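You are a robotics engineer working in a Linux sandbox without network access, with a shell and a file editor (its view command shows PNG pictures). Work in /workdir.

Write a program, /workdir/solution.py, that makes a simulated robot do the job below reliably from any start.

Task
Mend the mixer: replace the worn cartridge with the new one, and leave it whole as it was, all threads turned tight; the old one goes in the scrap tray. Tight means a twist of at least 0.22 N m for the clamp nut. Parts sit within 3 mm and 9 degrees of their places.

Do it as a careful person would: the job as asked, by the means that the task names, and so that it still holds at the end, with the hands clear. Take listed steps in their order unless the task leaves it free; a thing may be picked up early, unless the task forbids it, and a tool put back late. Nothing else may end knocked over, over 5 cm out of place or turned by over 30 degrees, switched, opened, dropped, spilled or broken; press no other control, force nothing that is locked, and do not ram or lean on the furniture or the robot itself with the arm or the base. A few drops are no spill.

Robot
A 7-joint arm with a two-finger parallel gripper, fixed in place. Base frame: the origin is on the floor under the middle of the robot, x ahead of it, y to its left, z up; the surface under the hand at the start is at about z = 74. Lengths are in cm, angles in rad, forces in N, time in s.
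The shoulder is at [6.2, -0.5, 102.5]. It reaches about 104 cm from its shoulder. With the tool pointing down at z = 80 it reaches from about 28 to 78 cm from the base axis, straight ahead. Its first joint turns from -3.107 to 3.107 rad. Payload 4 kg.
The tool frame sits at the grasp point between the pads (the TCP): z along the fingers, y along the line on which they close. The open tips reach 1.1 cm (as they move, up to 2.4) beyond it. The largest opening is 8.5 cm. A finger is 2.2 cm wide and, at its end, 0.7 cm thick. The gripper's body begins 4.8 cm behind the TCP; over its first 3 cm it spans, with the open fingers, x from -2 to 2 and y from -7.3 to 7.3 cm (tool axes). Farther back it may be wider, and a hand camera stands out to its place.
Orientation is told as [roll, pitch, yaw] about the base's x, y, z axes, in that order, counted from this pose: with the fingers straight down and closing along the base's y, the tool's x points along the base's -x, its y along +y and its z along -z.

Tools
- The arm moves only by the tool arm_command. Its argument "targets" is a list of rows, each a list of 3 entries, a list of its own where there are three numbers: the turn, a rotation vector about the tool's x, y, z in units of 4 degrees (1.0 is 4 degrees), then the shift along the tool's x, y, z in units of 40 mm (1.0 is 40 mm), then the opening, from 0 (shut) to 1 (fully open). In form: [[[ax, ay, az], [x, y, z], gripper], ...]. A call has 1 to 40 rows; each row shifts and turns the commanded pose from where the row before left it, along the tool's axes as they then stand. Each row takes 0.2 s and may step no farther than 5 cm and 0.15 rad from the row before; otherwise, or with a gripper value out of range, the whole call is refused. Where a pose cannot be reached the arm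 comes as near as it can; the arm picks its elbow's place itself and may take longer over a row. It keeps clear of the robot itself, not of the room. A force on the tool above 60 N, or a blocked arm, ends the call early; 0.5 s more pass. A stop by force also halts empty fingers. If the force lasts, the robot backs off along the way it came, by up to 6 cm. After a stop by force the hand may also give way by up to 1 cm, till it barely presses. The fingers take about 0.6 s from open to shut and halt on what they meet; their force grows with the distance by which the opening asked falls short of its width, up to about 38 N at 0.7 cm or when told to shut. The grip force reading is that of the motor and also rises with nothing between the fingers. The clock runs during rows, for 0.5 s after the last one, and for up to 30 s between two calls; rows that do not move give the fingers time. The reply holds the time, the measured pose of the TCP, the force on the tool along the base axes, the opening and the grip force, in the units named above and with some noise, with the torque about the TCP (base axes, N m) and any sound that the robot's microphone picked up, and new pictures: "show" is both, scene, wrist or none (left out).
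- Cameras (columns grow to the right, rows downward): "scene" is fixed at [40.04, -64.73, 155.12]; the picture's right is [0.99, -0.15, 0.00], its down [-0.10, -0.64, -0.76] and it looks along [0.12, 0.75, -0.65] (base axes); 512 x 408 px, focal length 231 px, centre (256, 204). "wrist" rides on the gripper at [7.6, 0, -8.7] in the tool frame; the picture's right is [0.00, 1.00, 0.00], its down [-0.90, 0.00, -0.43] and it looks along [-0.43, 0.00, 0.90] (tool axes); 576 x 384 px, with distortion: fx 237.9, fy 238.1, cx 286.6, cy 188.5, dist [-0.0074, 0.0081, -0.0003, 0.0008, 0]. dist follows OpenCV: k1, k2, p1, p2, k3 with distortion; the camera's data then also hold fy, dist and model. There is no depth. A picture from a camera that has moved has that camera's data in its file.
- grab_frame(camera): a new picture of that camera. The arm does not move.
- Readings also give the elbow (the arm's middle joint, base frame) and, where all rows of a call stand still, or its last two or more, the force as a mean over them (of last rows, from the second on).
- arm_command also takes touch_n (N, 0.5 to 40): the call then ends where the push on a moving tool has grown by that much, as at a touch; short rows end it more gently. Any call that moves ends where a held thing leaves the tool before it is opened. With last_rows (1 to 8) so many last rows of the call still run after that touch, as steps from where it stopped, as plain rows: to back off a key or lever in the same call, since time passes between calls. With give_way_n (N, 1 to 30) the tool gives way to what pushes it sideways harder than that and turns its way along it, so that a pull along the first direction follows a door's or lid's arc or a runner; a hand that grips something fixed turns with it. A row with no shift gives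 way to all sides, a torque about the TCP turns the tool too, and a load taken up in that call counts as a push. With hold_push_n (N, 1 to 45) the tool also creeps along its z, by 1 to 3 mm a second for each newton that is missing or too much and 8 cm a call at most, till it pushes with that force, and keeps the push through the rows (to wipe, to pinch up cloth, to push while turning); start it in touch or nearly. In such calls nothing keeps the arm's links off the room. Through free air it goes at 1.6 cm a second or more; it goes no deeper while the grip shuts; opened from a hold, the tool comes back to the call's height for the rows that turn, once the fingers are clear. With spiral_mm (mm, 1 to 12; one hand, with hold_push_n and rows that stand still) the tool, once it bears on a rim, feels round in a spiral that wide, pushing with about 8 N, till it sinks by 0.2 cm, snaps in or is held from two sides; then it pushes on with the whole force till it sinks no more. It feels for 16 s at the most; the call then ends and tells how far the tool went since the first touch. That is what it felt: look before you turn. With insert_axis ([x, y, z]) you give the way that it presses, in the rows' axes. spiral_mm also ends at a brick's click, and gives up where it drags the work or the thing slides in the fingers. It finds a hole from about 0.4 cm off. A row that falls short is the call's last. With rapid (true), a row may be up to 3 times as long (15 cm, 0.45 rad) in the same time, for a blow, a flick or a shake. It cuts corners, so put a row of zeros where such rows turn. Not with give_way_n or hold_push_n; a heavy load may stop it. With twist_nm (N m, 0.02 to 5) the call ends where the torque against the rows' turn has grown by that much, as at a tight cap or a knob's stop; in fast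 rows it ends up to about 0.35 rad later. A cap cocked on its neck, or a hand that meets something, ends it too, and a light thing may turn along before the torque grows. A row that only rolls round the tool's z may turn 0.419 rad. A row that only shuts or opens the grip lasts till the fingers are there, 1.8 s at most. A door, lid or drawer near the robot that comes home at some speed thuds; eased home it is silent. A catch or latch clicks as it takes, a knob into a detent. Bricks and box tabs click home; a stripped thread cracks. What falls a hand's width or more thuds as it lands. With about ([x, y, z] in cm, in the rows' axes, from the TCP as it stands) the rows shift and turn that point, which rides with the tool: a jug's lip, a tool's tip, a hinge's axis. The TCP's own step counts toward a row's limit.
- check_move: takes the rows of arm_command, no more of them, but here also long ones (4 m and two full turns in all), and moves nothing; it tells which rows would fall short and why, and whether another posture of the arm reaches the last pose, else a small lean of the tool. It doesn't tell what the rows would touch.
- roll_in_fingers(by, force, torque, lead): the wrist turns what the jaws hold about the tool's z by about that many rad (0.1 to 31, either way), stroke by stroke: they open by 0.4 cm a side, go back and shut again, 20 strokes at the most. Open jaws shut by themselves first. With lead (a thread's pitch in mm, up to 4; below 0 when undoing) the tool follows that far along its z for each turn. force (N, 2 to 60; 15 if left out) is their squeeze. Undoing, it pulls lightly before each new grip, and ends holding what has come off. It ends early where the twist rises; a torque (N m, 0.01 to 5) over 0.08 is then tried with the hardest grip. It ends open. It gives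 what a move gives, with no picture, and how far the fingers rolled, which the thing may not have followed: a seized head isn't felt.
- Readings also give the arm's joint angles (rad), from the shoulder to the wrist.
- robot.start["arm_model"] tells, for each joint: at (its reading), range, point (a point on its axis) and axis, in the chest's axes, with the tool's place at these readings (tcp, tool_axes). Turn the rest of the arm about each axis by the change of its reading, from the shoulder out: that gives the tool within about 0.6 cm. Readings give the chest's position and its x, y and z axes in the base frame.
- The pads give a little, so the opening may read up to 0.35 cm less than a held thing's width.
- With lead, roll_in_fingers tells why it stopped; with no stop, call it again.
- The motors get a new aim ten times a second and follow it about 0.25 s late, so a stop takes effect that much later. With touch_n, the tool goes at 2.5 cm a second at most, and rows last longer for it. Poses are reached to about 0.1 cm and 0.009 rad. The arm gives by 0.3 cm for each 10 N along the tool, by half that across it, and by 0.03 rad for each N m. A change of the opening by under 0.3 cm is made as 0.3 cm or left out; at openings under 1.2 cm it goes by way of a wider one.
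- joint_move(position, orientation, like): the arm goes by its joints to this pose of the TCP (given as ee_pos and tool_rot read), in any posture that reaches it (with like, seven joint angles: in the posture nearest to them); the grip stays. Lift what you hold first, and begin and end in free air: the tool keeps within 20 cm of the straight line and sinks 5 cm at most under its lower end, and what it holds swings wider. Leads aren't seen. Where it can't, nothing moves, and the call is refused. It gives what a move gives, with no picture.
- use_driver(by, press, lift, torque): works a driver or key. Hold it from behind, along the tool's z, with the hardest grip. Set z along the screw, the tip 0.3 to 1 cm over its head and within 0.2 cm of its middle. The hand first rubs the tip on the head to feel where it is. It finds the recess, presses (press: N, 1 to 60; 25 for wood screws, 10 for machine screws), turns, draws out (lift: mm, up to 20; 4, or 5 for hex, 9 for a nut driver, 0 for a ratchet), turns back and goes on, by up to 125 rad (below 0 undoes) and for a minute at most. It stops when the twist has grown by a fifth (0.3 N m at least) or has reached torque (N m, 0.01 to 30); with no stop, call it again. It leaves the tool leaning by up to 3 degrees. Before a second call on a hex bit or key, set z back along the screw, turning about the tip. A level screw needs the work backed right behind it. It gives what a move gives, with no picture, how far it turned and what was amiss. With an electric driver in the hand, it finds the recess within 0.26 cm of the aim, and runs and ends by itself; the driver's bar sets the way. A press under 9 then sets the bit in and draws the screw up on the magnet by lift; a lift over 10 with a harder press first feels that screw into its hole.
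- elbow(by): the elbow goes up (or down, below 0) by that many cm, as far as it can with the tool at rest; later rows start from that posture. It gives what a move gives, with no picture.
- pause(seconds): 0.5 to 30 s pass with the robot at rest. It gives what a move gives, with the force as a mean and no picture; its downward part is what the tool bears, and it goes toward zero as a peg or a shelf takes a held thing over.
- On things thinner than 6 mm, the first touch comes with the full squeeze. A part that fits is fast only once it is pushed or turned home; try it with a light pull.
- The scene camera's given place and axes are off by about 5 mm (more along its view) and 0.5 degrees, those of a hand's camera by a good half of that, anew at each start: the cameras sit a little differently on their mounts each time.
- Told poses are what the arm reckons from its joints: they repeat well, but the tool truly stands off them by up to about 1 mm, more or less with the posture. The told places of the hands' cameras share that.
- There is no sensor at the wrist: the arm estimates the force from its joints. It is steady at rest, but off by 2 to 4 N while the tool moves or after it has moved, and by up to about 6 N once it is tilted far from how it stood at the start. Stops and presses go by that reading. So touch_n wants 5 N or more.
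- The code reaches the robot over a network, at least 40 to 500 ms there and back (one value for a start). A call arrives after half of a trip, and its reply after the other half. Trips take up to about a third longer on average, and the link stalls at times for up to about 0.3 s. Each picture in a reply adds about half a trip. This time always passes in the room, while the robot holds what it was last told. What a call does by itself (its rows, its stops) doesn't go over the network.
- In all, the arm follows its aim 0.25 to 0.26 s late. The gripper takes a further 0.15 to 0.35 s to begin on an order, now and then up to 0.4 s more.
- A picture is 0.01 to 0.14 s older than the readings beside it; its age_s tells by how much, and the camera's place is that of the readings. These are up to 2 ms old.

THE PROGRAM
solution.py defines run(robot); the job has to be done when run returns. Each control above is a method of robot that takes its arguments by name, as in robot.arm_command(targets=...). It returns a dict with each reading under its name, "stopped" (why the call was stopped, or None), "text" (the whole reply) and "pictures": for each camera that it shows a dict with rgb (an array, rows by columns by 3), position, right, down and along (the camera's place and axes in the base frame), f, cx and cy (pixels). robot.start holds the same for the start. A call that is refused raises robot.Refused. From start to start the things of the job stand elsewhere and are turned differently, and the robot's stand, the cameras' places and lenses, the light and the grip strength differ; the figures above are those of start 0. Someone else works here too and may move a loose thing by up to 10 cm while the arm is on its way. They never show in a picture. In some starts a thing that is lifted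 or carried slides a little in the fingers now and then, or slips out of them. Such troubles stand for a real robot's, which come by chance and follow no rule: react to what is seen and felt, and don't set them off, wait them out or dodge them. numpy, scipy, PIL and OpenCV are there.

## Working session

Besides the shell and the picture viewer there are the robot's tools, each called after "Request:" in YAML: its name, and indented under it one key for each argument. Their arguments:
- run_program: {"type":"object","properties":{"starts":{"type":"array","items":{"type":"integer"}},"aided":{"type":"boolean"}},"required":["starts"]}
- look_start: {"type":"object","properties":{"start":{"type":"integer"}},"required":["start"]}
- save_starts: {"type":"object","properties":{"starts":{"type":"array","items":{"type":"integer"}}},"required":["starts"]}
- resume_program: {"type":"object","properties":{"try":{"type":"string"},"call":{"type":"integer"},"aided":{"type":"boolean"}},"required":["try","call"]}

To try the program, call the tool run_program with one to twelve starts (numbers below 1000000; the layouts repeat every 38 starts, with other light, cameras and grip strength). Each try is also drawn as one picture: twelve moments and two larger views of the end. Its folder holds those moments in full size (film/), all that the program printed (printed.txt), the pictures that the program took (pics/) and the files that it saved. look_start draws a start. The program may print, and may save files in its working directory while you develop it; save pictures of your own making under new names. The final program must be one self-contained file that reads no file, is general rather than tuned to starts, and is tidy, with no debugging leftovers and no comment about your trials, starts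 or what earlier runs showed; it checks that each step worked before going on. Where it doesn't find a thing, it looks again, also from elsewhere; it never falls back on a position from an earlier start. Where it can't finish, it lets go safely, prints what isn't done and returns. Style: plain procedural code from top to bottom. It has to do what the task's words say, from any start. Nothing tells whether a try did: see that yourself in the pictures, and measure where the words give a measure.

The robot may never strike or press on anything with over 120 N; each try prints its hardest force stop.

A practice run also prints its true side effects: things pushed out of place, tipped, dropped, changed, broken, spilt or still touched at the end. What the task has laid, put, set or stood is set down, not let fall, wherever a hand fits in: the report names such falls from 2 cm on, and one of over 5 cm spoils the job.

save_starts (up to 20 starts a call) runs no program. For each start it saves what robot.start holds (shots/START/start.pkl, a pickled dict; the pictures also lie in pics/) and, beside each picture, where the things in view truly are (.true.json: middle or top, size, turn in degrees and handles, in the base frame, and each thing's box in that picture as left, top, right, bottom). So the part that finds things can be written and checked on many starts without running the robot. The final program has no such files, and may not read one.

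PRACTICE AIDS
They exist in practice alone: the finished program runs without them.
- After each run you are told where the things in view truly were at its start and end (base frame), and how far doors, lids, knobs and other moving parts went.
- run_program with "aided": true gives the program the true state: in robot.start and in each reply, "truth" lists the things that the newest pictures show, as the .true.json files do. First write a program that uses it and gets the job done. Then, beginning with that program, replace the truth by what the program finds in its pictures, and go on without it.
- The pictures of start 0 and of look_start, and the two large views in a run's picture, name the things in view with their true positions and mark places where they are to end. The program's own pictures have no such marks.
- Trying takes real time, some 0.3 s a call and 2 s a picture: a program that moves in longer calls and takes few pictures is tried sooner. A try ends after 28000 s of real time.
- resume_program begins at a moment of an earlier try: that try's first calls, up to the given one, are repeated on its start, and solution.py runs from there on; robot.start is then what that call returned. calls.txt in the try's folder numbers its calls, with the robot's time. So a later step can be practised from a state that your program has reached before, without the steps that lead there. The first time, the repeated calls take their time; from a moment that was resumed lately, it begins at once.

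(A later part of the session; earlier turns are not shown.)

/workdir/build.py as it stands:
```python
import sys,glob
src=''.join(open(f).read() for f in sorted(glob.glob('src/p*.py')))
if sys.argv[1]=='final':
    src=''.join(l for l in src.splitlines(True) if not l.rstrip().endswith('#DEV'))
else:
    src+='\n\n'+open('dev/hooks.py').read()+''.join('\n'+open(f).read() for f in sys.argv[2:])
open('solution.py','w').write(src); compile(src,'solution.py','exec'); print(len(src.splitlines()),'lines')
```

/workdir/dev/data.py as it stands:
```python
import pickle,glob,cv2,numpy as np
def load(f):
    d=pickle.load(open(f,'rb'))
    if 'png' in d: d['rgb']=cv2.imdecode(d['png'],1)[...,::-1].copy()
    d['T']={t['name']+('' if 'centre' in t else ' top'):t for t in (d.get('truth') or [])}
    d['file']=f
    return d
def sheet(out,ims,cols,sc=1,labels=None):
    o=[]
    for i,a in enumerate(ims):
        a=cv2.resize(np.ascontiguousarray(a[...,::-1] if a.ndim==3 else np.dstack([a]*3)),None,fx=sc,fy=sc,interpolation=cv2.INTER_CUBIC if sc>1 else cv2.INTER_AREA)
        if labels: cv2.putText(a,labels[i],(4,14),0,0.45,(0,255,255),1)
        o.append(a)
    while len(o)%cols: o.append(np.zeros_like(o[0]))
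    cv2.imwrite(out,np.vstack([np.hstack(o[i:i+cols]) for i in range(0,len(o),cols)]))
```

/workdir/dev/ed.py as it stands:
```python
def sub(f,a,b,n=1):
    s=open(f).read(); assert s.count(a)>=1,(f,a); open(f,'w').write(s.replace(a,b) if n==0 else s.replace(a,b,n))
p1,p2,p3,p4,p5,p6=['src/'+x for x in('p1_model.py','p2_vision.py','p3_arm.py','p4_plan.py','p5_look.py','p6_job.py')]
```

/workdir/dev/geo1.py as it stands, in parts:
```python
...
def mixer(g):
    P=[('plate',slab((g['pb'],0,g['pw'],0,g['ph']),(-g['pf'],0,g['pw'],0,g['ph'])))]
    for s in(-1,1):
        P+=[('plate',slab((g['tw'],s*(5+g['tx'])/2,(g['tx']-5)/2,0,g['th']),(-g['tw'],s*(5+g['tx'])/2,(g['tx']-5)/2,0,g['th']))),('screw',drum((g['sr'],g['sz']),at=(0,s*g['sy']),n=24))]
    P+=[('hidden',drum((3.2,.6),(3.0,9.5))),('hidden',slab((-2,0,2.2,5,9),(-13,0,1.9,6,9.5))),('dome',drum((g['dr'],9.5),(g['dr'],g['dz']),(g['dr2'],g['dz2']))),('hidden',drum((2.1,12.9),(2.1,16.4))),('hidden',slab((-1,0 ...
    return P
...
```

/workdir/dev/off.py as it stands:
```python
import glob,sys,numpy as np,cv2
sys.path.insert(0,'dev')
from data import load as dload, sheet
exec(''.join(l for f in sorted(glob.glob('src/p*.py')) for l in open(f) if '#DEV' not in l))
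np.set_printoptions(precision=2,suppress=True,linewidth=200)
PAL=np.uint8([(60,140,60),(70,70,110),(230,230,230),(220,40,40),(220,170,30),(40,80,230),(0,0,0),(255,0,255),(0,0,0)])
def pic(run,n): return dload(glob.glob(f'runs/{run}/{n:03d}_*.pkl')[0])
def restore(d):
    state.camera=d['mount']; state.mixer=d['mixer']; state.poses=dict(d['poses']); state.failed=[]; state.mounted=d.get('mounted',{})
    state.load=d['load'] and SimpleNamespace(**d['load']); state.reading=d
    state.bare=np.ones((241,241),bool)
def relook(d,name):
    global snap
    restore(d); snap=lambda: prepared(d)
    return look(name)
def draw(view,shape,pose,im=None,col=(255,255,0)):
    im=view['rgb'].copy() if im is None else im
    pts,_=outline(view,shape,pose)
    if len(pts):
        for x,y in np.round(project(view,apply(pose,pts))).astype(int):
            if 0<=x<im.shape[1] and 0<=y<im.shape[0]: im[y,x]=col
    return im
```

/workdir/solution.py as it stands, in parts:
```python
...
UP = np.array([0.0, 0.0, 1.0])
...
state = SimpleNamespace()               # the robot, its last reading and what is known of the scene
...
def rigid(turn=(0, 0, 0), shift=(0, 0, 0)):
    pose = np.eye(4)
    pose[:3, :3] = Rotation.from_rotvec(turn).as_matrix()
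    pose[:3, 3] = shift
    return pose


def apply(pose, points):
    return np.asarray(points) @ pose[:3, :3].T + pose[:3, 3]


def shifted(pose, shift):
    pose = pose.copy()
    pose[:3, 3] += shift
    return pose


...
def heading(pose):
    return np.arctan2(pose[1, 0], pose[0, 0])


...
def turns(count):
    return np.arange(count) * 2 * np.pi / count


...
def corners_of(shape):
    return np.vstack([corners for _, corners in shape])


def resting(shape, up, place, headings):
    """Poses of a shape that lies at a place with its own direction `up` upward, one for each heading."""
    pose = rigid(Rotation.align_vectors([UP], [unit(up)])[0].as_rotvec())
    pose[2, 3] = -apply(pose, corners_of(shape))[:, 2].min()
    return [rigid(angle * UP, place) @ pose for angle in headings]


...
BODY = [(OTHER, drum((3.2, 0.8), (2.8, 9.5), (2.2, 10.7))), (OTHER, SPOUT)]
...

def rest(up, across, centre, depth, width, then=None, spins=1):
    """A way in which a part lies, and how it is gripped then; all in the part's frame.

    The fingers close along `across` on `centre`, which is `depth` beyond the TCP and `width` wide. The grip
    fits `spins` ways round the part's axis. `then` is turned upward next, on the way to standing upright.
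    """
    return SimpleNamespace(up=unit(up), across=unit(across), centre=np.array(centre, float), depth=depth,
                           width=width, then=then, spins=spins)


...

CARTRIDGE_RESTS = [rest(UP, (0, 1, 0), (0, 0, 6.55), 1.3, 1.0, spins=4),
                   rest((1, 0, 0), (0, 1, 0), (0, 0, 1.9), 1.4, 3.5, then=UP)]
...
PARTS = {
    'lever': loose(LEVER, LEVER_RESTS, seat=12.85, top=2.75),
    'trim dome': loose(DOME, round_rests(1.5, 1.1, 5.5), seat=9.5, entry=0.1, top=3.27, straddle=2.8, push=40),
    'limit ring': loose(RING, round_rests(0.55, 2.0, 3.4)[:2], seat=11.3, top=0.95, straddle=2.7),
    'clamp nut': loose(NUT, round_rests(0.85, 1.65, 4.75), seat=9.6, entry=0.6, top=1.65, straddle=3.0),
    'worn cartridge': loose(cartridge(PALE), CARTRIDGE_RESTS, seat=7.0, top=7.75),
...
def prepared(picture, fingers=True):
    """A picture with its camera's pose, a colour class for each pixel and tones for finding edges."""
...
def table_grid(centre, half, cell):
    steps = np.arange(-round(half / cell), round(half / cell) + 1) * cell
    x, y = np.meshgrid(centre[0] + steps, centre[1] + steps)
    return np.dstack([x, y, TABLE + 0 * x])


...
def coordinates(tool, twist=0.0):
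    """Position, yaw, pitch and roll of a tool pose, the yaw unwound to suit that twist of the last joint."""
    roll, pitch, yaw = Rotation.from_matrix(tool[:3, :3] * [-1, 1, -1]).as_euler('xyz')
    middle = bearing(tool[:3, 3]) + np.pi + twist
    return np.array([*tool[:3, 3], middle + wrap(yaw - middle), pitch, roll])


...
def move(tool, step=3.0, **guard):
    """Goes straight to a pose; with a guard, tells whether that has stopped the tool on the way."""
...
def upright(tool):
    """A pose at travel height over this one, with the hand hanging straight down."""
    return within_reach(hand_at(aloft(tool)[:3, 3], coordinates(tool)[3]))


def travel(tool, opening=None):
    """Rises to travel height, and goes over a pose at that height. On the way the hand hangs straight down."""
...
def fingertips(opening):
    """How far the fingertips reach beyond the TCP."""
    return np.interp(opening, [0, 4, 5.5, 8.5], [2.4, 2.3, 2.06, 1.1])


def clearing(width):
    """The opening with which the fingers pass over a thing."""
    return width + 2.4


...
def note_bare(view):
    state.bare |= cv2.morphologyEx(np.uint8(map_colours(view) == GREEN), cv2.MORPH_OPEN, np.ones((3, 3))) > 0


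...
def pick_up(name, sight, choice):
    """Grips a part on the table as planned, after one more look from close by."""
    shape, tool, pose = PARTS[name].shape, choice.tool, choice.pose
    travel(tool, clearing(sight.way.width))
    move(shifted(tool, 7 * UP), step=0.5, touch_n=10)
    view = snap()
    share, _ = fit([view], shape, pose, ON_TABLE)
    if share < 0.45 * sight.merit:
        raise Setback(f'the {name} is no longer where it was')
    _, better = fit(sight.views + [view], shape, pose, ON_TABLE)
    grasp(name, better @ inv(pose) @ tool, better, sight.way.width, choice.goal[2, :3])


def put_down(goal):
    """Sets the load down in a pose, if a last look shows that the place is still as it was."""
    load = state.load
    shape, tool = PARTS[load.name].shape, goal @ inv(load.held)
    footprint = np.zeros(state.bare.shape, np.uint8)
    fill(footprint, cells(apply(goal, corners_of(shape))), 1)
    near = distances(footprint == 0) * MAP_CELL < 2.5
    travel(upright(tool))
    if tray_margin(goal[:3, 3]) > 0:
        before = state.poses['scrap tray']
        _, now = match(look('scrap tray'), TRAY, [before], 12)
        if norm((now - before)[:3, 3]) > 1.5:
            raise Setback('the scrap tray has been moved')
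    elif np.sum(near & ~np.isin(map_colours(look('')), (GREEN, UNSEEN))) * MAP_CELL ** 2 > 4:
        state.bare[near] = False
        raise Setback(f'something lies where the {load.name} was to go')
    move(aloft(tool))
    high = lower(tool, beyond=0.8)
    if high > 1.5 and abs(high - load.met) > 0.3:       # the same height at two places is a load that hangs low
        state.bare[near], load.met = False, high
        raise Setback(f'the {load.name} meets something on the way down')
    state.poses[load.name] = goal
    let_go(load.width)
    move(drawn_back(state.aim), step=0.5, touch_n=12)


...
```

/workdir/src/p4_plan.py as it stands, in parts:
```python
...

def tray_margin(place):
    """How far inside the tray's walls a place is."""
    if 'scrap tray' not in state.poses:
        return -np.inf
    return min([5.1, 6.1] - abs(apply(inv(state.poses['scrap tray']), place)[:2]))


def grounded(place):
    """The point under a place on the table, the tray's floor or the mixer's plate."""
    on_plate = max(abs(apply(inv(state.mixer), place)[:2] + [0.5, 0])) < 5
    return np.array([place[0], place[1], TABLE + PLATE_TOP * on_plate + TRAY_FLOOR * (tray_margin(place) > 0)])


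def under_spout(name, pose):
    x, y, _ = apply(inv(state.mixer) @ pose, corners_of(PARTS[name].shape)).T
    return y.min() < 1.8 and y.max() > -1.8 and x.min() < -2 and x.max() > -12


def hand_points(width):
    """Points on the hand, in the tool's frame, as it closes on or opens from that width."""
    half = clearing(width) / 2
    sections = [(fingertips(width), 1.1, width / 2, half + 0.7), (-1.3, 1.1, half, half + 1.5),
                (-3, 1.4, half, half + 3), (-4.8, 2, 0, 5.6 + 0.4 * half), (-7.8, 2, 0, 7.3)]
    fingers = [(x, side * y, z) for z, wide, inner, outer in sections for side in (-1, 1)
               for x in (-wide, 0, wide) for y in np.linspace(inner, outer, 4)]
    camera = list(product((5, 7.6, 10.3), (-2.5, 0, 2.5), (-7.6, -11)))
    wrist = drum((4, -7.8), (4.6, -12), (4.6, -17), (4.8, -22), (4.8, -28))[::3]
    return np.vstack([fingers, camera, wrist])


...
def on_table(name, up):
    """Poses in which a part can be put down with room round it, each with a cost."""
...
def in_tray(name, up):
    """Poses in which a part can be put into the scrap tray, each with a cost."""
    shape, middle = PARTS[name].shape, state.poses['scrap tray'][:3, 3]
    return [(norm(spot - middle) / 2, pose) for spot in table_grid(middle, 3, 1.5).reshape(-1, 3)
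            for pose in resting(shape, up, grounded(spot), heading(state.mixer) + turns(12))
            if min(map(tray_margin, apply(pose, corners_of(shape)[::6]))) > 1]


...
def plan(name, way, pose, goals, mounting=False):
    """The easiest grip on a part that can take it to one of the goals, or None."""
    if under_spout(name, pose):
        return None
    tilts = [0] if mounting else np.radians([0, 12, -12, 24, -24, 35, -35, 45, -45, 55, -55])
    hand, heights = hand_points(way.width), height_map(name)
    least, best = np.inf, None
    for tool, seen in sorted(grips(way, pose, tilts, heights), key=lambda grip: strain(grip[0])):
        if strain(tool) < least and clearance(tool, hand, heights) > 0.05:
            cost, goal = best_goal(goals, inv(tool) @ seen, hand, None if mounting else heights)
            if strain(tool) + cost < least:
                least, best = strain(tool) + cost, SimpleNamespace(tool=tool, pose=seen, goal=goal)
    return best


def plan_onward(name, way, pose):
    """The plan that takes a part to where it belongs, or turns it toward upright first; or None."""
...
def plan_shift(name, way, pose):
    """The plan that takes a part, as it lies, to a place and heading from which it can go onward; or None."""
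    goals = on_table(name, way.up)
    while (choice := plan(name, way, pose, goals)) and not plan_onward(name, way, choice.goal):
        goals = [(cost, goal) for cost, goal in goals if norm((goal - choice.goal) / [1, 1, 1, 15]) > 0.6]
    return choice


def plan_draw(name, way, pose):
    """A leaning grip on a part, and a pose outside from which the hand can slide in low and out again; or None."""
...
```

View /tmp/s.png

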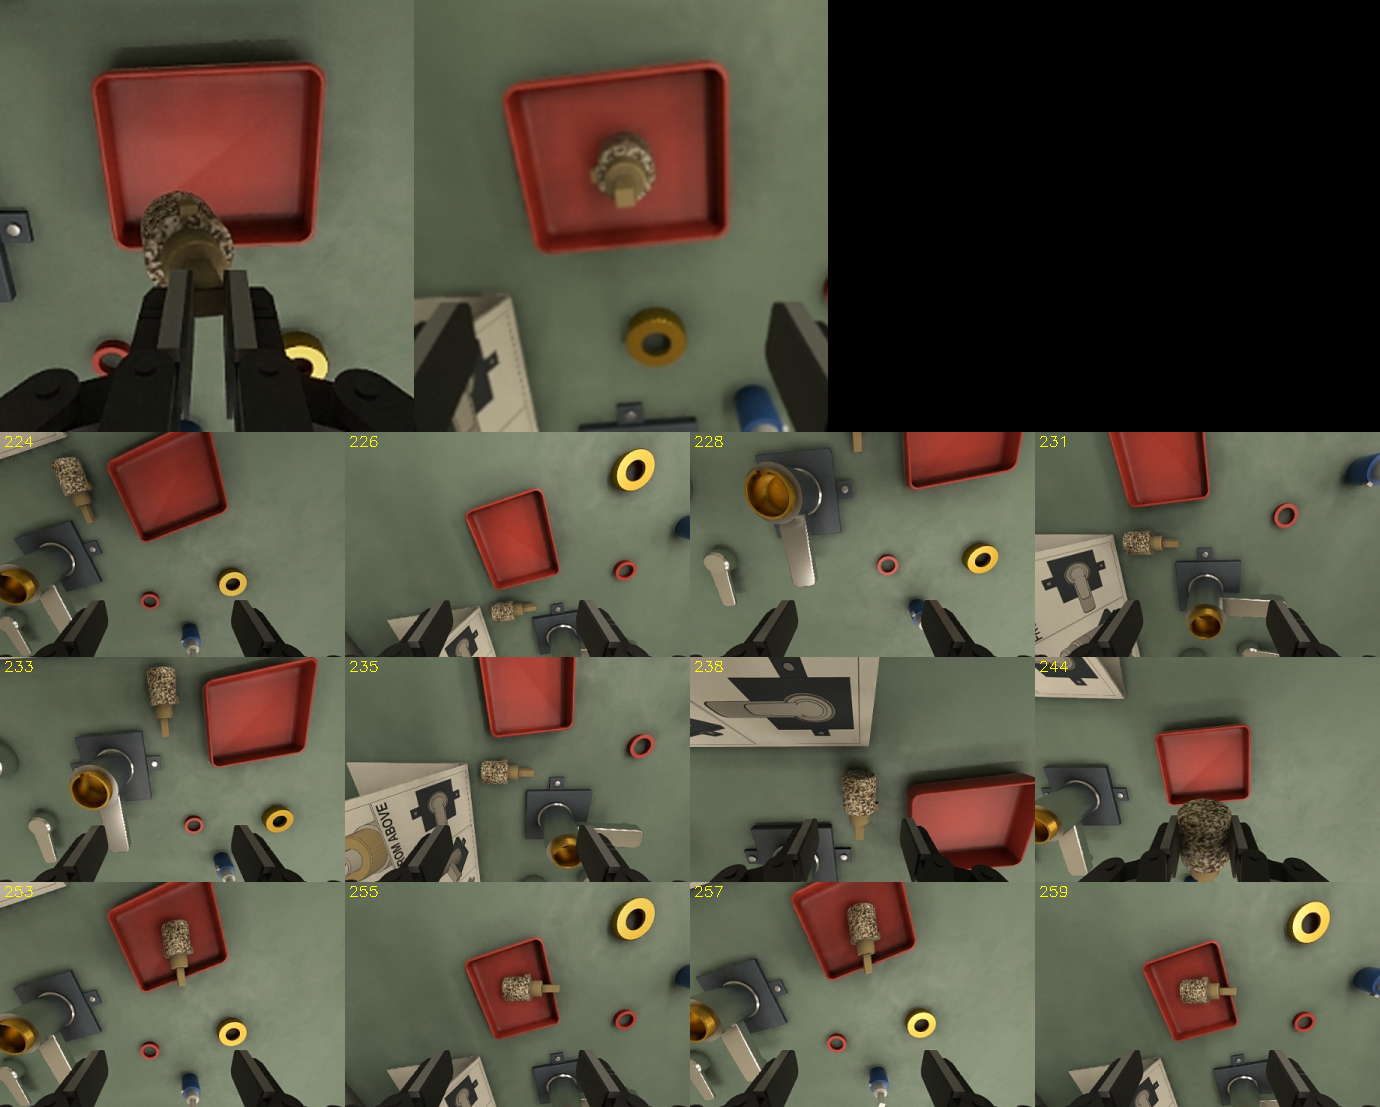

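```bash
cd /workdir && cp -r src dev/src_032 && python - <<'E'
exec(open('dev/ed.py').read())
sub(p1,'''def rest(up, across, centre, depth, width, then=None, spins=1):''','''def rest(up, across, centre, depth, width, then=None, spins=1, spares=()):''')
sub(p1,'''way to standing upright.
    """''','''way to standing upright.
    `spares` are rougher grips, which serve only to move the part aside.
    """''')
sub(p1,"width=width, then=then, spins=spins)","width=width, then=then, spins=spins, spares=spares)")
sub(p1,'''CARTRIDGE_RESTS = [rest(UP, (0, 1, 0), (0, 0, 6.55), 1.3, 1.0, spins=4),''','''STEM_ANY_WAY = rest(UP, (0, 1, 0), (0, 0, 6.55), 1.3, 1.24, spins=12)       # by its faces or by its corners
CARTRIDGE_RESTS = [rest(UP, (0, 1, 0), (0, 0, 6.55), 1.3, 1.0, spins=4, spares=[STEM_ANY_WAY]),''')
sub(p4,'''    sections = [(fingertips(width), 1.1, width / 2, half + 0.7), (-1.3, 1.1, half, half + 1.5),
                (-3, 1.4, half, half + 3), (-4.8, 2, 0, 5.6 + 0.4 * half), (-7.8, 2, 0, 7.3)]
''','''    sections = [(z, 1.1, width / 2, half + 0.7) for z in (fingertips(width), 1.2, 0.4, -0.4)]
    sections += [(-1.3, 1.1, half, half + 1.5), (-2.1, 1.25, half, half + 2.2), (-3, 1.4, half, half + 3),
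                 (-3.9, 1.7, half, half + 3.5), (-4.8, 2, 0, 5.6 + 0.4 * half), (-6.3, 2, 0, 7), (-7.8, 2, 0, 7.3)]
''')
sub(p4,'''    return [(norm(spot - middle) / 2, pose) for spot in table_grid(middle, 3, 1.5).reshape(-1, 3)
            for pose in resting(shape, up, grounded(spot), heading(state.mixer) + turns(12))
            if min(map(tray_margin, apply(pose, corners_of(shape)[::6]))) > 1]
''','''    poses = [pose for spot in table_grid(middle, 4, 1).reshape(-1, 3)
             for pose in resting(shape, up, grounded(spot), heading(state.mixer) + turns(12))]
    margins = [tray_margin(apply(pose, corners_of(shape))) for pose in poses]
    return [(max(margins) - margin, pose) for margin, pose in zip(margins, poses) if margin > 1]
''')
sub(p4,'''def tray_margin(place):
    """How far inside the tray's walls a place is."""''','''def tray_margin(points):
    """How far inside the tray's walls a point is, or the outermost of several."""''')
sub(p4,"    return min([5.1, 6.1] - abs(apply(inv(state.poses['scrap tray']), place)[:2]))","    return np.min([5.1, 6.1] - abs(apply(inv(state.poses['scrap tray']), points)[..., :2]))")
sub(p4,"SimpleNamespace(tool=tool, pose=seen, goal=goal)","SimpleNamespace(tool=tool, width=way.width, pose=seen, goal=goal)")
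sub(p4,'''    goals = on_table(name, way.up)
    while (choice := plan(name, way, pose, goals)) and not plan_onward(name, way, choice.goal):
        goals = [(cost, goal) for cost, goal in goals if norm((goal - choice.goal) / [1, 1, 1, 15]) > 0.6]
    return choice
''','''    for grip in (way, *way.spares):
        goals = on_table(name, way.up)
        while choice := plan(name, grip, pose, goals):
            if plan_onward(name, way, choice.goal):
                return choice
            goals = [(cost, goal) for cost, goal in goals if norm((goal - choice.goal) / [1, 1, 1, 15]) > 0.6]
    return None
''')
sub(p6,"    travel(tool, clearing(sight.way.width))\n    move(shifted","    travel(tool, clearing(choice.width))\n    move(shifted")
sub(p6,"better, sight.way.width, choice.goal[2, :3])","better, choice.width, choice.goal[2, :3])")
sub(p6,"    if high > 1.5 and abs(","    if high > 2.5 and abs(")
E
grep -n "max(margins)" src/p4_plan.py; python build.py final; awk 'length>120{print FILENAME": "FNR": "length}' solution.py
cat > dev/mc2.py <<'E'
# offline: the new cartridge at random places close round the mixer; true distance of a dense hand from the mixer
exec(open('dev/off.py').read())
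from scipy.spatial import ConvexHull
import collections,time
rng=np.random.default_rng(2); res=collections.Counter(); N=int(sys.argv[1])
def dense(w):
    half=clearing(w)/2
    S=np.array([(fingertips(w),1.1,w/2,half+0.7),(-0.4,1.1,w/2,half+0.7),(-1.3,1.1,half,half+1.5),(-3,1.4,half,half+3),(-4.8,2,half,5.6+.4*half),(-4.81,2,0,5.6+.4*half),(-7.8,2,0,7.3)])
    S=np.vstack([np.linspace(a,b,10) for a,b in zip(S,S[1:])])
    return np.array([(x,s*y,z) for z,wi,i,o in S for s in(-1,1) for x in np.linspace(-wi,wi,7) for y in np.linspace(i,o,8)])
name='new cartridge'; way=PARTS[name].rests[0]; gaps=[]
for run in sys.argv[2].split(','):
    ds=[dload(f) for f in sorted(glob.glob(f'runs/{run}/*.pkl'))]
    k=max(i for i,d in enumerate(ds) if 'new cartridge' in d['poses'] and 'worn cartridge' in d['poses'] and not d['load'])
    restore(ds[k]); state.bare[:]=False; state.mounted={}
    for d in ds[:k]: note_bare(prepared(d))
    base=dict(state.poses); H=[ConvexHull(apply(state.mixer,c)).equations for _,c in BODY]
    for n in range(N):
        while 1:
            x,y=rng.uniform(-16,-4),rng.uniform(-7,7)
            pose=state.mixer@rigid(rng.uniform(0,6.28)*UP,(x,y,0))
            if n==0: pose=base[name]; break
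            if (abs(y)>3.5 or x<-13.6) and (x<-7.9 or abs(y)>6.9): break
        state.poses=dict(base); state.poses[name]=pose; t=time.time()
        c=plan_onward(name,way,pose); tag='ok'
        if not c: c=plan_shift(name,way,pose); tag='shift%.2f'%c.width if c else 'X'
        if not c and under_spout(name,pose) and plan_draw(name,way,pose): tag='draw'
        if c:
            g=min((apply(shifted(c.tool,dz*UP),dense(c.width))@h[:,:3].T+h[:,3]).max(1).min() for h in H for dz in (0,.5,1,2,3)); gaps.append(g)
        res[tag]+=1
        if n==0 or tag=='X' or (c and g<0.1): print(run,tag,np.round(apply(inv(state.mixer),pose[:3,3])[:2],1),c and (round(g,2),coordinates(c.tool)[3:]),'%.1fs'%(time.time()-t))
print(res,np.sort(gaps)[:8])
E
python dev/mc2.py 40 029_start26,029_start30,029_start19
```

```text
118:    return [(max(margins) - margin, pose) for margin, pose in zip(margins, poses) if margin > 1]
1172 lines
029_start26 ok [-27.2  17.9] (np.float64(14.53), array([2.61, 0.  , 0.  ])) 0.1s
029_start26 X [-13.7  -0.4] None 0.1s
029_start30 ok [-21.1 -17.5] (np.float64(13.0), array([4.36, 0.  , 0.  ])) 0.1s
029_start30 X [-10.4  -3.7] None 0.1s
029_start19 ok [ -0.5 -12.3] (np.float64(4.1), array([3.27, 0.  , 0.  ])) 0.1s
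029_start19 X [-10.   -3.5] None 0.1s
029_start19 X [-13.6   1.6] None 0.1s
Counter({'ok': 99, 'shift1.00': 9, 'shift1.24': 7, 'X': 4, 'draw': 1}) [0.19 0.19 0.3  0.3  0.33 0.36 0.36 0.37]
```

```bash
cd /workdir && python - <<'E'
exec(open('dev/ed.py').read())
sub(p4,"    return [(max(margins) - margin, pose) for margin, pose in zip(margins, poses) if margin > 1]","    widest = max(margins)\n    return [(widest - margin, pose) for margin, pose in zip(margins, poses) if margin > 1]")
sub('dev/mc2.py',"pose=base[name]; break","pose=next(d['poses'][name] for d in ds if name in d['poses']); break")
E
python dev/mc2.py 1 029_start26,029_start8,029_start21,031_start5,031_start33; time python dev/mc.py 20 029_start26,029_start30,029_start8,029_start23,029_start21,029_start36 | tail -14; python - <<'E'
exec(open('dev/off.py').read())
import time
ds=[dload(f) for f in sorted(glob.glob('runs/029_start30/*.pkl'))]
d=[d for d in ds if 'scrap tray' in d['poses']][-1]; restore(d); name='worn cartridge'; state.mounted={}; state.load=None
state.poses={'scrap tray':d['poses']['scrap tray']}
for w in PARTS[name].rests:
    for h in (0,1,2,3):
        pose=resting(PARTS[name].shape,w.up,(50,-15,74),[h])[0]; state.poses[name]=pose; t=time.time()
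        c=plan_onward(name,w,pose); print(w.up,h,round(tray_margin(apply(c.goal,corners_of(PARTS[name].shape))),2),coordinates(c.goal@inv(c.pose)@c.tool),'%.1fs'%(time.time()-t))
E
python build.py dev
```

```text
029_start26 shift1.24 [-9.5 -4. ] (np.float64(0.91), array([1.73, 0.  , 0.  ])) 0.3s
029_start8 ok [  3.1 -16.5] (np.float64(11.87), array([1.58, 0.  , 0.  ])) 0.1s
029_start21 shift1.00 [14.6 -8.3] (np.float64(10.0), array([2.58, 0.21, 0.  ])) 0.3s
031_start5 ok [  1.8 -16.3] (np.float64(7.45), array([2.85, 0.  , 0.  ])) 0.1s
031_start33 shift1.00 [8.7 4.5] (np.float64(4.49), array([3.7 , 0.21, 0.  ])) 0.3s
Counter({'ok': 2, 'shift1.00': 2, 'shift1.24': 1}) [ 0.91  4.49  7.45 10.   11.87]
029_start26 {'scrap tr': [1, -25], 'new cart': [-10, -4], 'lever': [-9, 15], 'trim dom': [-15, -15], 'limit ri': [-24, 3], 'clamp nu': [-15, 27]}
029_start30 {'scrap tr': [5, -20], 'new cart': [-21, -17], 'lever': [-9, 15], 'trim dom': [3, 18], 'limit ri': [-12, -12], 'clamp nu': [-12, -27]}
029_start8 {'scrap tr': [-11, -11], 'new cart': [3, -16], 'lever': [-15, 12], 'trim dom': [-6, -27], 'limit ri': [-27, 0], 'clamp nu': [-21, 24]}
029_start23 {'scrap tr': [-10, -22], 'new cart': [-1, -10], 'lever': [-9, 15], 'trim dom': [-21, -6], 'limit ri': [-24, 6], 'clamp nu': [-15, 27]}
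029_start21 {'scrap tr': [-2, -19], 'new cart': [15, -8], 'lever': [-9, 15], 'trim dom': [3, 18], 'limit ri': [-12, 27], 'clamp nu': [-12, -33]}
029_start36 {'scrap tr': [-9, -24], 'new cart': [-13, -11], 'lever': [-9, 15], 'trim dom': [6, -15], 'limit ri': [3, 18], 'clamp nu': [-6, 27]}
Counter({'ok': 511, 's': 65, 'p': 13, 'pp': 6, 'ps': 2, 'ppp': 2, 'd': 1})
[0. 0. 1.] 0 3.35 [ 67.64 -16.07  82.25   2.09   0.     0.  ] 0.1s
[0. 0. 1.] 1 3.35 [ 67.64 -16.07  82.25   3.14   0.     0.  ] 0.1s
[0. 0. 1.] 2 3.35 [ 67.64 -16.07  82.25   3.14   0.     0.  ] 0.1s
[0. 0. 1.] 3 3.35 [ 67.64 -16.07  82.25   2.09   0.     0.  ] 0.1s
[1. 0. 0.] 0 1.85 [ 67.69 -17.42  77.55   2.09   0.     0.  ] 0.0s
[1. 0. 0.] 1 1.85 [ 67.69 -17.42  77.55   2.09   0.     0.  ] 0.1s
[1. 0. 0.] 2 1.85 [ 67.59 -14.71  77.55   2.09   0.     0.  ] 0.1s
[1. 0. 0.] 3 1.85 [ 67.59 -14.71  77.55   2.09   0.     0.  ] 0.0s
1253 lines
real	0m21.302s
user	0m20.445s
sys	0m0.892s
```

Request:
run_program:
  starts: [26,5004,64,102,5008,5007]
  aided: true

```text
start 26: the program ran to its end; ended at 1461 s after 558 calls; force stops 0; side effects: none; picture: runs/033_start26/film.png
truly, at the start (base frame, cm): new cartridge middle [63.1, 4.8, 77.9], turned -141.0 degrees; mixer lever middle [69.7, 9.0, 88.6], turned -90.0 degrees; trim dome middle [72.5, 9.0, 85.2], turned -90.0 degrees; scrap tray top [73.4, -15.8, 74.4], turned 143.0 degrees
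truly, at the end (base frame, cm): mixer lever middle [69.8, 9.0, 88.6], turned -90.0 degrees; trim dome middle [72.5, 9.0, 85.2], turned -89.0 degrees; worn cartridge middle [73.6, -15.8, 78.3], turned -60.0 degrees; scrap tray top [73.4, -15.8, 74.4], turned 143.0 degrees
Setback: the lever has slipped.
Setback: the worn cartridge has not come off.
Setback: the lever has slipped.
Setback: the lever has slipped.
The mixer is mended.

start 5004: the program ran to its end; ended at 864 s after 314 calls; force stops 0; side effects: none; picture: runs/033_start5004/film.png
truly, at the start (base frame, cm): new cartridge middle [63.1, 4.9, 77.9], turned -141.0 degrees; mixer lever middle [69.7, 9.0, 88.6], turned -90.0 degrees; trim dome middle [72.5, 9.0, 85.2], turned -90.0 degrees; scrap tray top [73.4, -15.8, 74.4], turned 143.0 degrees
truly, at the end (base frame, cm): mixer lever middle [69.8, 9.1, 88.6], turned -90.0 degrees; trim dome middle [72.5, 9.0, 85.2], turned -85.0 degrees; worn cartridge middle [73.6, -15.8, 78.3], turned -90.0 degrees; scrap tray top [73.4, -15.8, 74.4], turned 143.0 degrees
Setback: the new cartridge has slipped.
The mixer is mended.

start 64: the program ran to its end; ended at 873 s after 313 calls; force stops 0; side effects: none; picture: runs/033_start64/film.png
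truly, at the start (base frame, cm): new cartridge middle [63.1, 4.9, 77.9], turned -141.0 degrees; mixer lever middle [69.7, 9.0, 88.6], turned -90.0 degrees; trim dome middle [72.5, 9.0, 85.2], turned -90.0 degrees; scrap tray top [73.4, -15.8, 74.4], turned 143.0 degrees
truly, at the end (base frame, cm): mixer lever middle [69.8, 9.1, 88.6], turned -90.0 degrees; trim dome middle [72.5, 9.0, 85.2], turned -88.0 degrees; worn cartridge middle [73.9, -15.6, 78.3], turned -60.0 degrees; scrap tray top [73.4, -15.8, 74.4], turned 143.0 degrees
Setback: the worn cartridge has not come off.
Setback: the limit ring has slipped.
The mixer is mended.

start 102: the program ran to its end; ended at 823 s after 275 calls; force stops 0; side effects: none; picture: runs/033_start102/film.png
truly, at the start (base frame, cm): new cartridge middle [63.1, 4.9, 77.9], turned -141.0 degrees; mixer lever middle [69.7, 9.0, 88.6], turned -90.0 degrees; trim dome middle [72.5, 9.0, 85.2], turned -90.0 degrees; scrap tray top [73.4, -15.8, 74.4], turned 143.0 degrees
truly, at the end (base frame, cm): mixer lever middle [69.8, 9.1, 88.6], turned -90.0 degrees; trim dome middle [72.5, 9.0, 85.2], turned -89.0 degrees; worn cartridge middle [73.5, -15.8, 78.3], turned -90.0 degrees; scrap tray top [73.4, -15.8, 74.4], turned 143.0 degrees
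The mixer is mended.

start 5008: the program ran to its end; ended at 1065 s after 421 calls; force stops 0; side effects: none; picture: runs/033_start5008/film.png
truly, at the start (base frame, cm): new cartridge middle [41.4, -13.4, 77.9], turned -29.0 degrees; mixer lever middle [59.7, 4.0, 88.6], turned -90.0 degrees; trim dome middle [62.5, 4.0, 85.2], turned -90.0 degrees; scrap tray top [67.7, -16.1, 74.4], turned -178.0 degrees
truly, at the end (base frame, cm): mixer lever middle [59.8, 4.1, 88.6], turned -91.0 degrees; trim dome middle [62.5, 4.0, 85.2], turned -85.0 degrees; worn cartridge middle [67.8, -16.2, 78.3], turned -150.0 degrees; scrap tray middle [67.7, -16.1, 75.5], turned -178.0 degrees
Setback: the lever has slipped.
Setback: the trim dome does not go in.
The mixer is mended.

start 5007: the program ran to its end; ended at 901 s after 299 calls; force stops 0; side effects: none; picture: runs/033_start5007/film.png
truly, at the start (base frame, cm): new cartridge middle [51.1, -9.3, 77.9], turned 87.0 degrees; mixer lever middle [64.7, -1.0, 88.6], turned -90.0 degrees; trim dome middle [67.5, -1.0, 85.2], turned -90.0 degrees; scrap tray top [56.1, -20.1, 74.4], turned 106.0 degrees
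truly, at the end (base frame, cm): mixer lever middle [64.8, -1.0, 88.6], turned -90.0 degrees; trim dome middle [67.5, -1.0, 85.2], turned -89.0 degrees; worn cartridge middle [56.2, -20.1, 78.3], turned -120.0 degrees; scrap tray top [56.1, -20.1, 74.4], turned 106.0 degrees; scrap tray middle [56.1, -20.1, 75.5], turned 106.0 degrees
Setback: the lever has slipped.
Setback: the fingers have missed the clamp nut.
Setback: the clamp nut has slipped.
The mixer is mended.
```

```bash
cd /workdir && f(){ grep -E "^(SIGHT|PLAN|SETBACK|PUSH|DRAW)|put down|entry|felt top|after spiral|hover" runs/$1/log.txt | cut -c1-150; }; echo == 26; f 033_start26 | sed -n '3,200p'; echo == 5008; f 033_start5008 | sed -n '3,200p'; for s in 5004 64 102; do grep -A9 "PLAN new" runs/033_start$s/log.txt | grep -E "PLAN|grasp<" | cut -c1-120 | head -2; grep "put down new" runs/033_start$s/log.txt; done
```

```text
== 26
SETBACK the lever has slipped
   felt top lever 0 -0.62
SIGHT lever merit 0.46 up [0.13 0.99 0.  ] [62.45 21.55] err [0.5  0.2  0.01] yaw err -90.5 true tilt 90
SIGHT lever merit 0.06 up [ 0.13 -0.99  0.  ] [20.42 41.37] err [-41.66  20.16   0.01] yaw err -29.6 true tilt 90
SIGHT lever merit 0.10 up [ 0.13 -0.99  0.  ] [31.65  4.03] err [-27.88 -18.14   0.01] yaw err 21.0 true tilt 90
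SIGHT lever merit 0.21 up [0.13 0.99 0.  ] [27.14 61.14] err [-32.38  45.31   0.01] yaw err 126.7 true tilt 90
SIGHT lever merit 0.10 up [ 0.13 -0.99  0.  ] [93.38  1.14] err [ 30.42 -18.23   0.01] yaw err -67.0 true tilt 90
SIGHT lever merit 0.09 up [0.13 0.99 0.  ] [ 31.3  -12.99] err [-28.27 -28.82   0.01] yaw err 127.7 true tilt 90
SIGHT lever merit 0.11 up [0.13 0.99 0.  ] [30.5  16.32] err [-28.45   0.38   0.01] yaw err 116.4 true tilt 90
SIGHT lever merit 0.02 up [0.45 0.   0.89] [16.14 21.19] err [-46.44   3.75  -0.43] yaw err -135.4 true tilt 90
SIGHT lever merit 0.51 up [0.13 0.99 0.  ] [62.48 21.62] err [0.54 0.26 0.01] yaw err -90.4 true tilt 90
   put down trim dome 0.06
SIGHT trim dome merit 0.80 up [0. 0. 1.] [51.49 -0.05] err [-0.01 -0.05 -0.06] yaw err 0.1 true tilt 0
   put down limit ring 0.0
SIGHT limit ring merit 0.92 up [0. 0. 1.] [60.55 33.04] err [ 0.05  0.04 -0.02] yaw err -0.1 true tilt 0
   put down clamp nut 0.13
SIGHT clamp nut merit 0.97 up [0. 0. 1.] [ 54.51 -15.06] err [ 0.01 -0.06 -0.07] yaw err 1.1 true tilt 0
SIGHT scrap tray merit 0.78 up [0. 0. 1.] [ 73.28 -15.78] err [-0.12  0.02  0.  ] yaw err -90.3 true tilt 0
SETBACK the worn cartridge has not come off
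SIGHT scrap tray merit 0.64 up [0. 0. 1.] [ 73.41 -15.82] err [ 0.01 -0.02  0.  ] yaw err -90.9 true tilt 0
   felt top worn cartridge 0 0.26
   put down worn cartridge 0.01
SIGHT worn cartridge merit 0.84 up [0. 0. 1.] [ 73.5  -15.88] err [ 0.03 -0.01 -0.03] yaw err -0.3 true tilt 0
SIGHT new cartridge merit 0.82 up [0. 0. 1.] [63.03  4.94] err [ 0.03  0.02 -0.02] yaw err 0.4 true tilt 0
PLAN new cartridge [63.03  4.94 81.85  1.73  0.    0.  ] -> [63.51 -5.99 81.85  2.62  0.    0.  ]
   hover share 0.92
   put down new cartridge 0.01
SIGHT new cartridge merit 0.85 up [0. 0. 1.] [63.59 -5.96] err [ 0.04  0.04 -0.03] yaw err 0.6 true tilt 0
PLAN new cartridge [63.59 -5.96 81.85  3.14  0.    0.  ] -> [72.51  9.01 88.85  3.14  0.    0.  ]
   hover share 0.84
   entry new cartridge 2.79
   felt top new cartridge 30 0.01
SIGHT clamp nut merit 0.98 up [0. 0. 1.] [ 54.52 -15.06] err [ 0.02 -0.06 -0.07] yaw err 1.5 true tilt 0
PLAN clamp nut [ 54.52 -15.06  76.5    3.15   0.     0.  ] -> [72.51  9.01 86.1   3.14  0.    0.  ]
   hover share 0.91
   entry clamp nut 1.08
   after spiral 0.52
   felt top clamp nut 8 0.05
SIGHT limit ring merit 0.91 up [0. 0. 1.] [60.54 33.05] err [ 0.04  0.05 -0.02] yaw err -0.1 true tilt 0
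PLAN limit ring [60.54 33.05 76.55  3.66  0.    0.  ] -> [72.51  9.01 87.85  3.67  0.    0.  ]
   hover share 0.95
   entry limit ring 0.33
   after spiral 0.03
   felt top limit ring 8 0.01
SIGHT trim dome merit 0.83 up [0. 0. 1.] [51.47 -0.05] err [-0.03 -0.05 -0.06] yaw err -0.4 true tilt 0
PLAN trim dome [51.47 -0.05 76.6   3.13  0.    0.  ] -> [72.51  9.01 86.1   3.14  0.    0.  ]
   hover share 0.76
   entry trim dome 0.16
   felt top trim dome 40 0.1
SIGHT lever merit 0.53 up [0.13 0.99 0.  ] [62.4  21.59] err [0.46 0.23 0.01] yaw err -90.4 true tilt 90
PLAN lever [58.89 17.66 76.76  3.55  0.21  0.  ] -> [50.63 20.84 78.54  3.31 -0.2   1.06]
   hover share 0.63
   put down lever -0.2
SIGHT lever merit 0.81 up [0. 0. 1.] [54.29 21.47] err [-0.02 -0.05 -0.1 ] yaw err 0.4 true tilt 0
PLAN lever [54.29 21.47 76.81  3.18  0.    0.  ] -> [72.51  9.01 89.65  3.14  0.    0.  ]
   hover share 0.64
SETBACK the lever has slipped
   felt top lever 0 -0.56
SIGHT lever merit 0.80 up [-0.08  0.   -1.  ] [68.38 18.86] err [0.01 0.02 0.1 ] yaw err 179.0 true tilt 175
PLAN lever [68.32 18.84 77.93  4.94  0.    0.  ] -> [63.45 24.04 77.93  4.19 -0.   -0.  ]
   hover share 0.74
   put down lever 0.01
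SIGHT lever merit 0.71 up [-0.08  0.   -1.  ] [63.46 24.01] err [-0.03 -0.02  0.1 ] yaw err -178.8 true tilt 175
PLAN lever [62.78 22.89 77.39  4.21  0.79  0.  ] -> [57.4  21.51 77.26  4.79 -0.79 -0.  ]
   hover share 0.69
   put down lever 0.06
SIGHT lever merit 0.50 up [0.13 0.99 0.  ] [57.24 21.16] err [0.04 0.22 0.01] yaw err -88.0 true tilt 90
PLAN lever [52.96 18.09 76.76  3.33  0.21  0.  ] -> [50.63 20.84 78.54  3.31 -0.2   1.06]
   hover share 0.55
SETBACK the lever has slipped
   felt top lever 0 -0.6
SIGHT lever merit 0.48 up [ 0.13 -0.99  0.  ] [49.5  24.26] err [0.   0.07 0.01] yaw err 90.2 true tilt 90
SIGHT lever merit 0.17 up [-0.08  0.   -1.  ] [29.7  27.07] err [-17.07   2.15  -0.2 ] yaw err 113.7 true tilt 90
SIGHT lever merit 0.10 up [ 0.13 -0.99  0.  ] [30.86  5.73] err [-15.41 -19.44   0.01] yaw err 154.2 true tilt 90
SIGHT lever merit 0.20 up [-0.08  0.   -1.  ] [27.38 65.78] err [-19.33  40.86  -0.2 ] yaw err 115.0 true tilt 90
SIGHT lever merit 0.35 up [0.13 0.99 0.  ] [97.39 -8.86] err [ 48.49 -28.33   0.01] yaw err -70.8 true tilt 90
SIGHT lever merit 0.09 up [0.13 0.99 0.  ] [ 31.42 -12.8 ] err [-15.42 -31.72   0.01] yaw err -109.7 true tilt 90
SIGHT lever merit 0.10 up [ 0.13 -0.99  0.  ] [31.06 13.28] err [-15.74 -11.99   0.01] yaw err 144.6 true tilt 90
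SIGHT lever merit 0.02 up [ 0.13 -0.99  0.  ] [16.91 19.94] err [-27.02  -1.84   0.01] yaw err -124.9 true tilt 90
SIGHT lever merit 0.00 up [0. 0. 1.] [55.52 14.48] err [11.1  -8.08  0.1 ] yaw err -172.7 true tilt 90
PLAN lever [45.62 21.08 76.72  4.28  0.    0.  ] -> [53.88 -2.78 78.44  3.17 -0.3  -1.11]
   hover share 0.63
   put down lever -0.1
SIGHT lever merit 0.78 up [0. 0. 1.] [57.82 -3.33] err [ 0.01 -0.02 -0.1 ] yaw err 0.0 true tilt 0
PLAN lever [57.82 -3.33 76.81  3.21  0.    0.  ] -> [72.51  9.01 89.65  3.14  0.    0.  ]
   hover share 0.56
   entry lever 0.15
   felt top lever 8 0.06
== 5008
SETBACK the lever has slipped
   felt top lever 0 -0.6
SIGHT lever merit 0.05 up [ 0.13 -0.99  0.  ] [76.07 28.44] err [26.9  13.48  0.41] yaw err -39.1 true tilt 28
SIGHT lever merit 0.46 up [0. 0. 1.] [49.37 18.48] err [-0.64  0.15  0.5 ] yaw err 0.7 true tilt 28
SIGHT lever merit 0.09 up [0. 0. 1.] [19.61 50.88] err [-28.12  30.58   0.51] yaw err 68.1 true tilt 28
SIGHT lever merit 0.36 up [ 0.13 -0.99  0.  ] [80.33 34.67] err [31.47 14.25  0.41] yaw err 80.0 true tilt 28
SIGHT lever merit 0.04 up [0.13 0.99 0.  ] [78.36 22.91] err [28.06  6.63  0.41] yaw err -71.7 true tilt 28
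SIGHT lever merit 0.10 up [0.13 0.99 0.  ] [ 22.09 -23.35] err [-26.07 -37.86   0.41] yaw err -123.3 true tilt 28
SIGHT lever merit 0.08 up [0.13 0.99 0.  ] [19.22 62.24] err [-27.92  47.81   0.41] yaw err -141.9 true tilt 28
SIGHT lever merit 0.15 up [ 0.13 -0.99  0.  ] [76.06  6.51] err [29.11 -7.94  0.41] yaw err -81.0 true tilt 28
SIGHT lever merit 0.04 up [0.13 0.99 0.  ] [45.75 11.48] err [-1.83 -2.94  0.41] yaw err -133.8 true tilt 28
   put down trim dome 0.0
SIGHT trim dome merit 0.85 up [0. 0. 1.] [62.46 22.19] err [-0.04  0.09 -0.06] yaw err 0.1 true tilt 0
   put down limit ring 0.06
SIGHT limit ring merit 0.95 up [0. 0. 1.] [50.59 -7.88] err [-0.01  0.02 -0.02] yaw err 0.0 true tilt 0
   put down clamp nut 0.14
SIGHT clamp nut merit 0.97 up [0. 0. 1.] [ 50.55 -23.02] err [-0.05  0.08 -0.07] yaw err -169.9 true tilt 0
SIGHT scrap tray merit 0.68 up [0. 0. 1.] [ 67.68 -15.98] err [-0.02  0.12  0.  ] yaw err 89.0 true tilt 0
   put down worn cartridge 0.02
SIGHT worn cartridge merit 0.84 up [0. 0. 1.] [ 67.69 -16.  ] err [-0.03  0.07 -0.02] yaw err -0.0 true tilt 0
SIGHT new cartridge merit 0.82 up [0. 0. 1.] [ 41.34 -13.49] err [-0.01  0.05 -0.02] yaw err 8.4 true tilt 0
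PLAN new cartridge [ 41.34 -13.49  81.85   4.35   0.     0.  ] -> [62.48  4.08 88.85  3.14 -0.   -0.  ]
   hover share 0.87
   entry new cartridge 2.58
   felt top new cartridge 30 0.03
SIGHT clamp nut merit 0.96 up [0. 0. 1.] [ 50.53 -23.03] err [-0.07  0.07 -0.07] yaw err -169.7 true tilt 0
PLAN clamp nut [ 50.53 -23.03  76.5    3.15   0.     0.  ] -> [62.48  4.08 86.1   3.14 -0.   -0.  ]
   hover share 0.85
   entry clamp nut 1.1
   after spiral 0.6
   felt top clamp nut 8 0.09
SIGHT limit ring merit 0.93 up [0. 0. 1.] [50.57 -7.88] err [-0.03  0.02 -0.02] yaw err 0.1 true tilt 0
PLAN limit ring [50.57 -7.88 76.55  3.14  0.    0.  ] -> [62.48  4.08 87.85  3.14 -0.   -0.  ]
   hover share 0.94
   entry limit ring -0.07
   felt top limit ring 8 0.06
SIGHT trim dome merit 0.87 up [0. 0. 1.] [62.49 22.17] err [-0.01  0.07 -0.06] yaw err -0.0 true tilt 0
PLAN trim dome [62.49 22.17 76.6   3.14  0.    0.  ] -> [62.48  4.08 86.1   3.14 -0.   -0.  ]
   hover share 0.78
   entry trim dome 1.75
   after spiral 0.57
SETBACK the trim dome does not go in
   put down trim dome 0.4
SIGHT trim dome merit 0.88 up [0. 0. 1.] [62.8  22.04] err [-0.    0.04 -0.06] yaw err -4.9 true tilt 0
PLAN trim dome [62.8  22.04 76.6   3.14  0.    0.  ] -> [62.48  4.08 86.1   3.14 -0.   -0.  ]
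   hover share 0.77
   entry trim dome 0.18
   felt top trim dome 40 -0.05
SIGHT lever merit 0.48 up [0.45 0.   0.89] [50.39 18.99] err [ 0.    0.27 -0.03] yaw err 5.5 true tilt 28
SIGHT lever merit 0.07 up [0.45 0.   0.89] [73.83 23.78] err [28.42  3.69 -0.03] yaw err 113.7 true tilt 28
SIGHT lever merit 0.09 up [ 0.13 -0.99  0.  ] [21.65 51.06] err [-26.9   30.49   0.41] yaw err 85.9 true tilt 28
SIGHT lever merit 0.39 up [ 0.13 -0.99  0.  ] [80.34 34.66] err [31.5  14.22  0.41] yaw err 80.3 true tilt 28
SIGHT lever merit 0.05 up [ 0.13 -0.99  0.  ] [75.67 18.93] err [27.44  4.4   0.41] yaw err -57.6 true tilt 28
SIGHT lever merit 0.18 up [ 0.13 -0.99  0.  ] [75.06 -3.97] err [ 28.98 -18.67   0.41] yaw err -97.4 true tilt 28
SIGHT lever merit 0.05 up [ 0.13 -0.99  0.  ] [ 18.95 -14.68] err [-26.31 -29.93   0.41] yaw err -115.1 true tilt 28
SIGHT lever merit 0.04 up [0.45 0.   0.89] [17.89 69.01] err [-32.29  52.97  -0.03] yaw err -44.2 true tilt 28
SIGHT lever merit 0.05 up [0.13 0.99 0.  ] [77.97 10.33] err [27.97 -5.44  0.41] yaw err -82.4 true tilt 28
SIGHT lever merit 0.05 up [0.13 0.99 0.  ] [45.83 11.58] err [-1.77 -2.84  0.41] yaw err -133.7 true tilt 28
PLAN lever [49.67 18.72 77.8   3.5   0.    0.  ] -> [54.11 19.08 76.96  3.14 -0.47 -0.  ]
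   hover share 0.46
   put down lever 0.38
SIGHT lever merit 0.78 up [0. 0. 1.] [53.31 19.14] err [ 0.02 -0.01 -0.1 ] yaw err 0.4 true tilt 0
PLAN lever [53.31 19.14 76.81  3.27  0.    0.  ] -> [62.48  4.08 89.65  3.14 -0.   -0.  ]
   hover share 0.63
   entry lever 0.18
   felt top lever 8 0.07
PLAN new cartridge [63.05  5.01 81.85  1.73  0.    0.  ] -> [63.53 -5.96 81.85  2.61  0.    0.  ]
      . grasp<pick_up t 414.5 p [63.08, 4.91, 81.93] [-0.002, 0.001, 1.73] F [0.0, -2.3, 1.9] w 1.37 j [ 0.3  0.9  0.4  
   put down new cartridge 0.13
PLAN new cartridge [63.05  5.03 81.85  1.73  0.    0.  ] -> [63.51 -5.91 81.85  2.62  0.    0.  ]
      . grasp<pick_up t 462.3 p [63.03, 5.03, 81.83] [0.002, -0.002, 1.731] F [0.4, 1.6, 1.0] w 1.35 j [ 0.3  0.9  0.4  
   put down new cartridge 0.48
PLAN new cartridge [63.08  5.05 81.85  1.73  0.    0.  ] -> [63.53 -5.9  81.85  2.62 -0.    0.  ]
      . grasp<pick_up t 441.8 p [63.07, 5.03, 81.87] [0.001, 0.005, 1.73] F [-1.7, 0.9, -0.7] w 1.35 j [ 0.3  0.9  0.4  
   put down new cartridge 0.16
```

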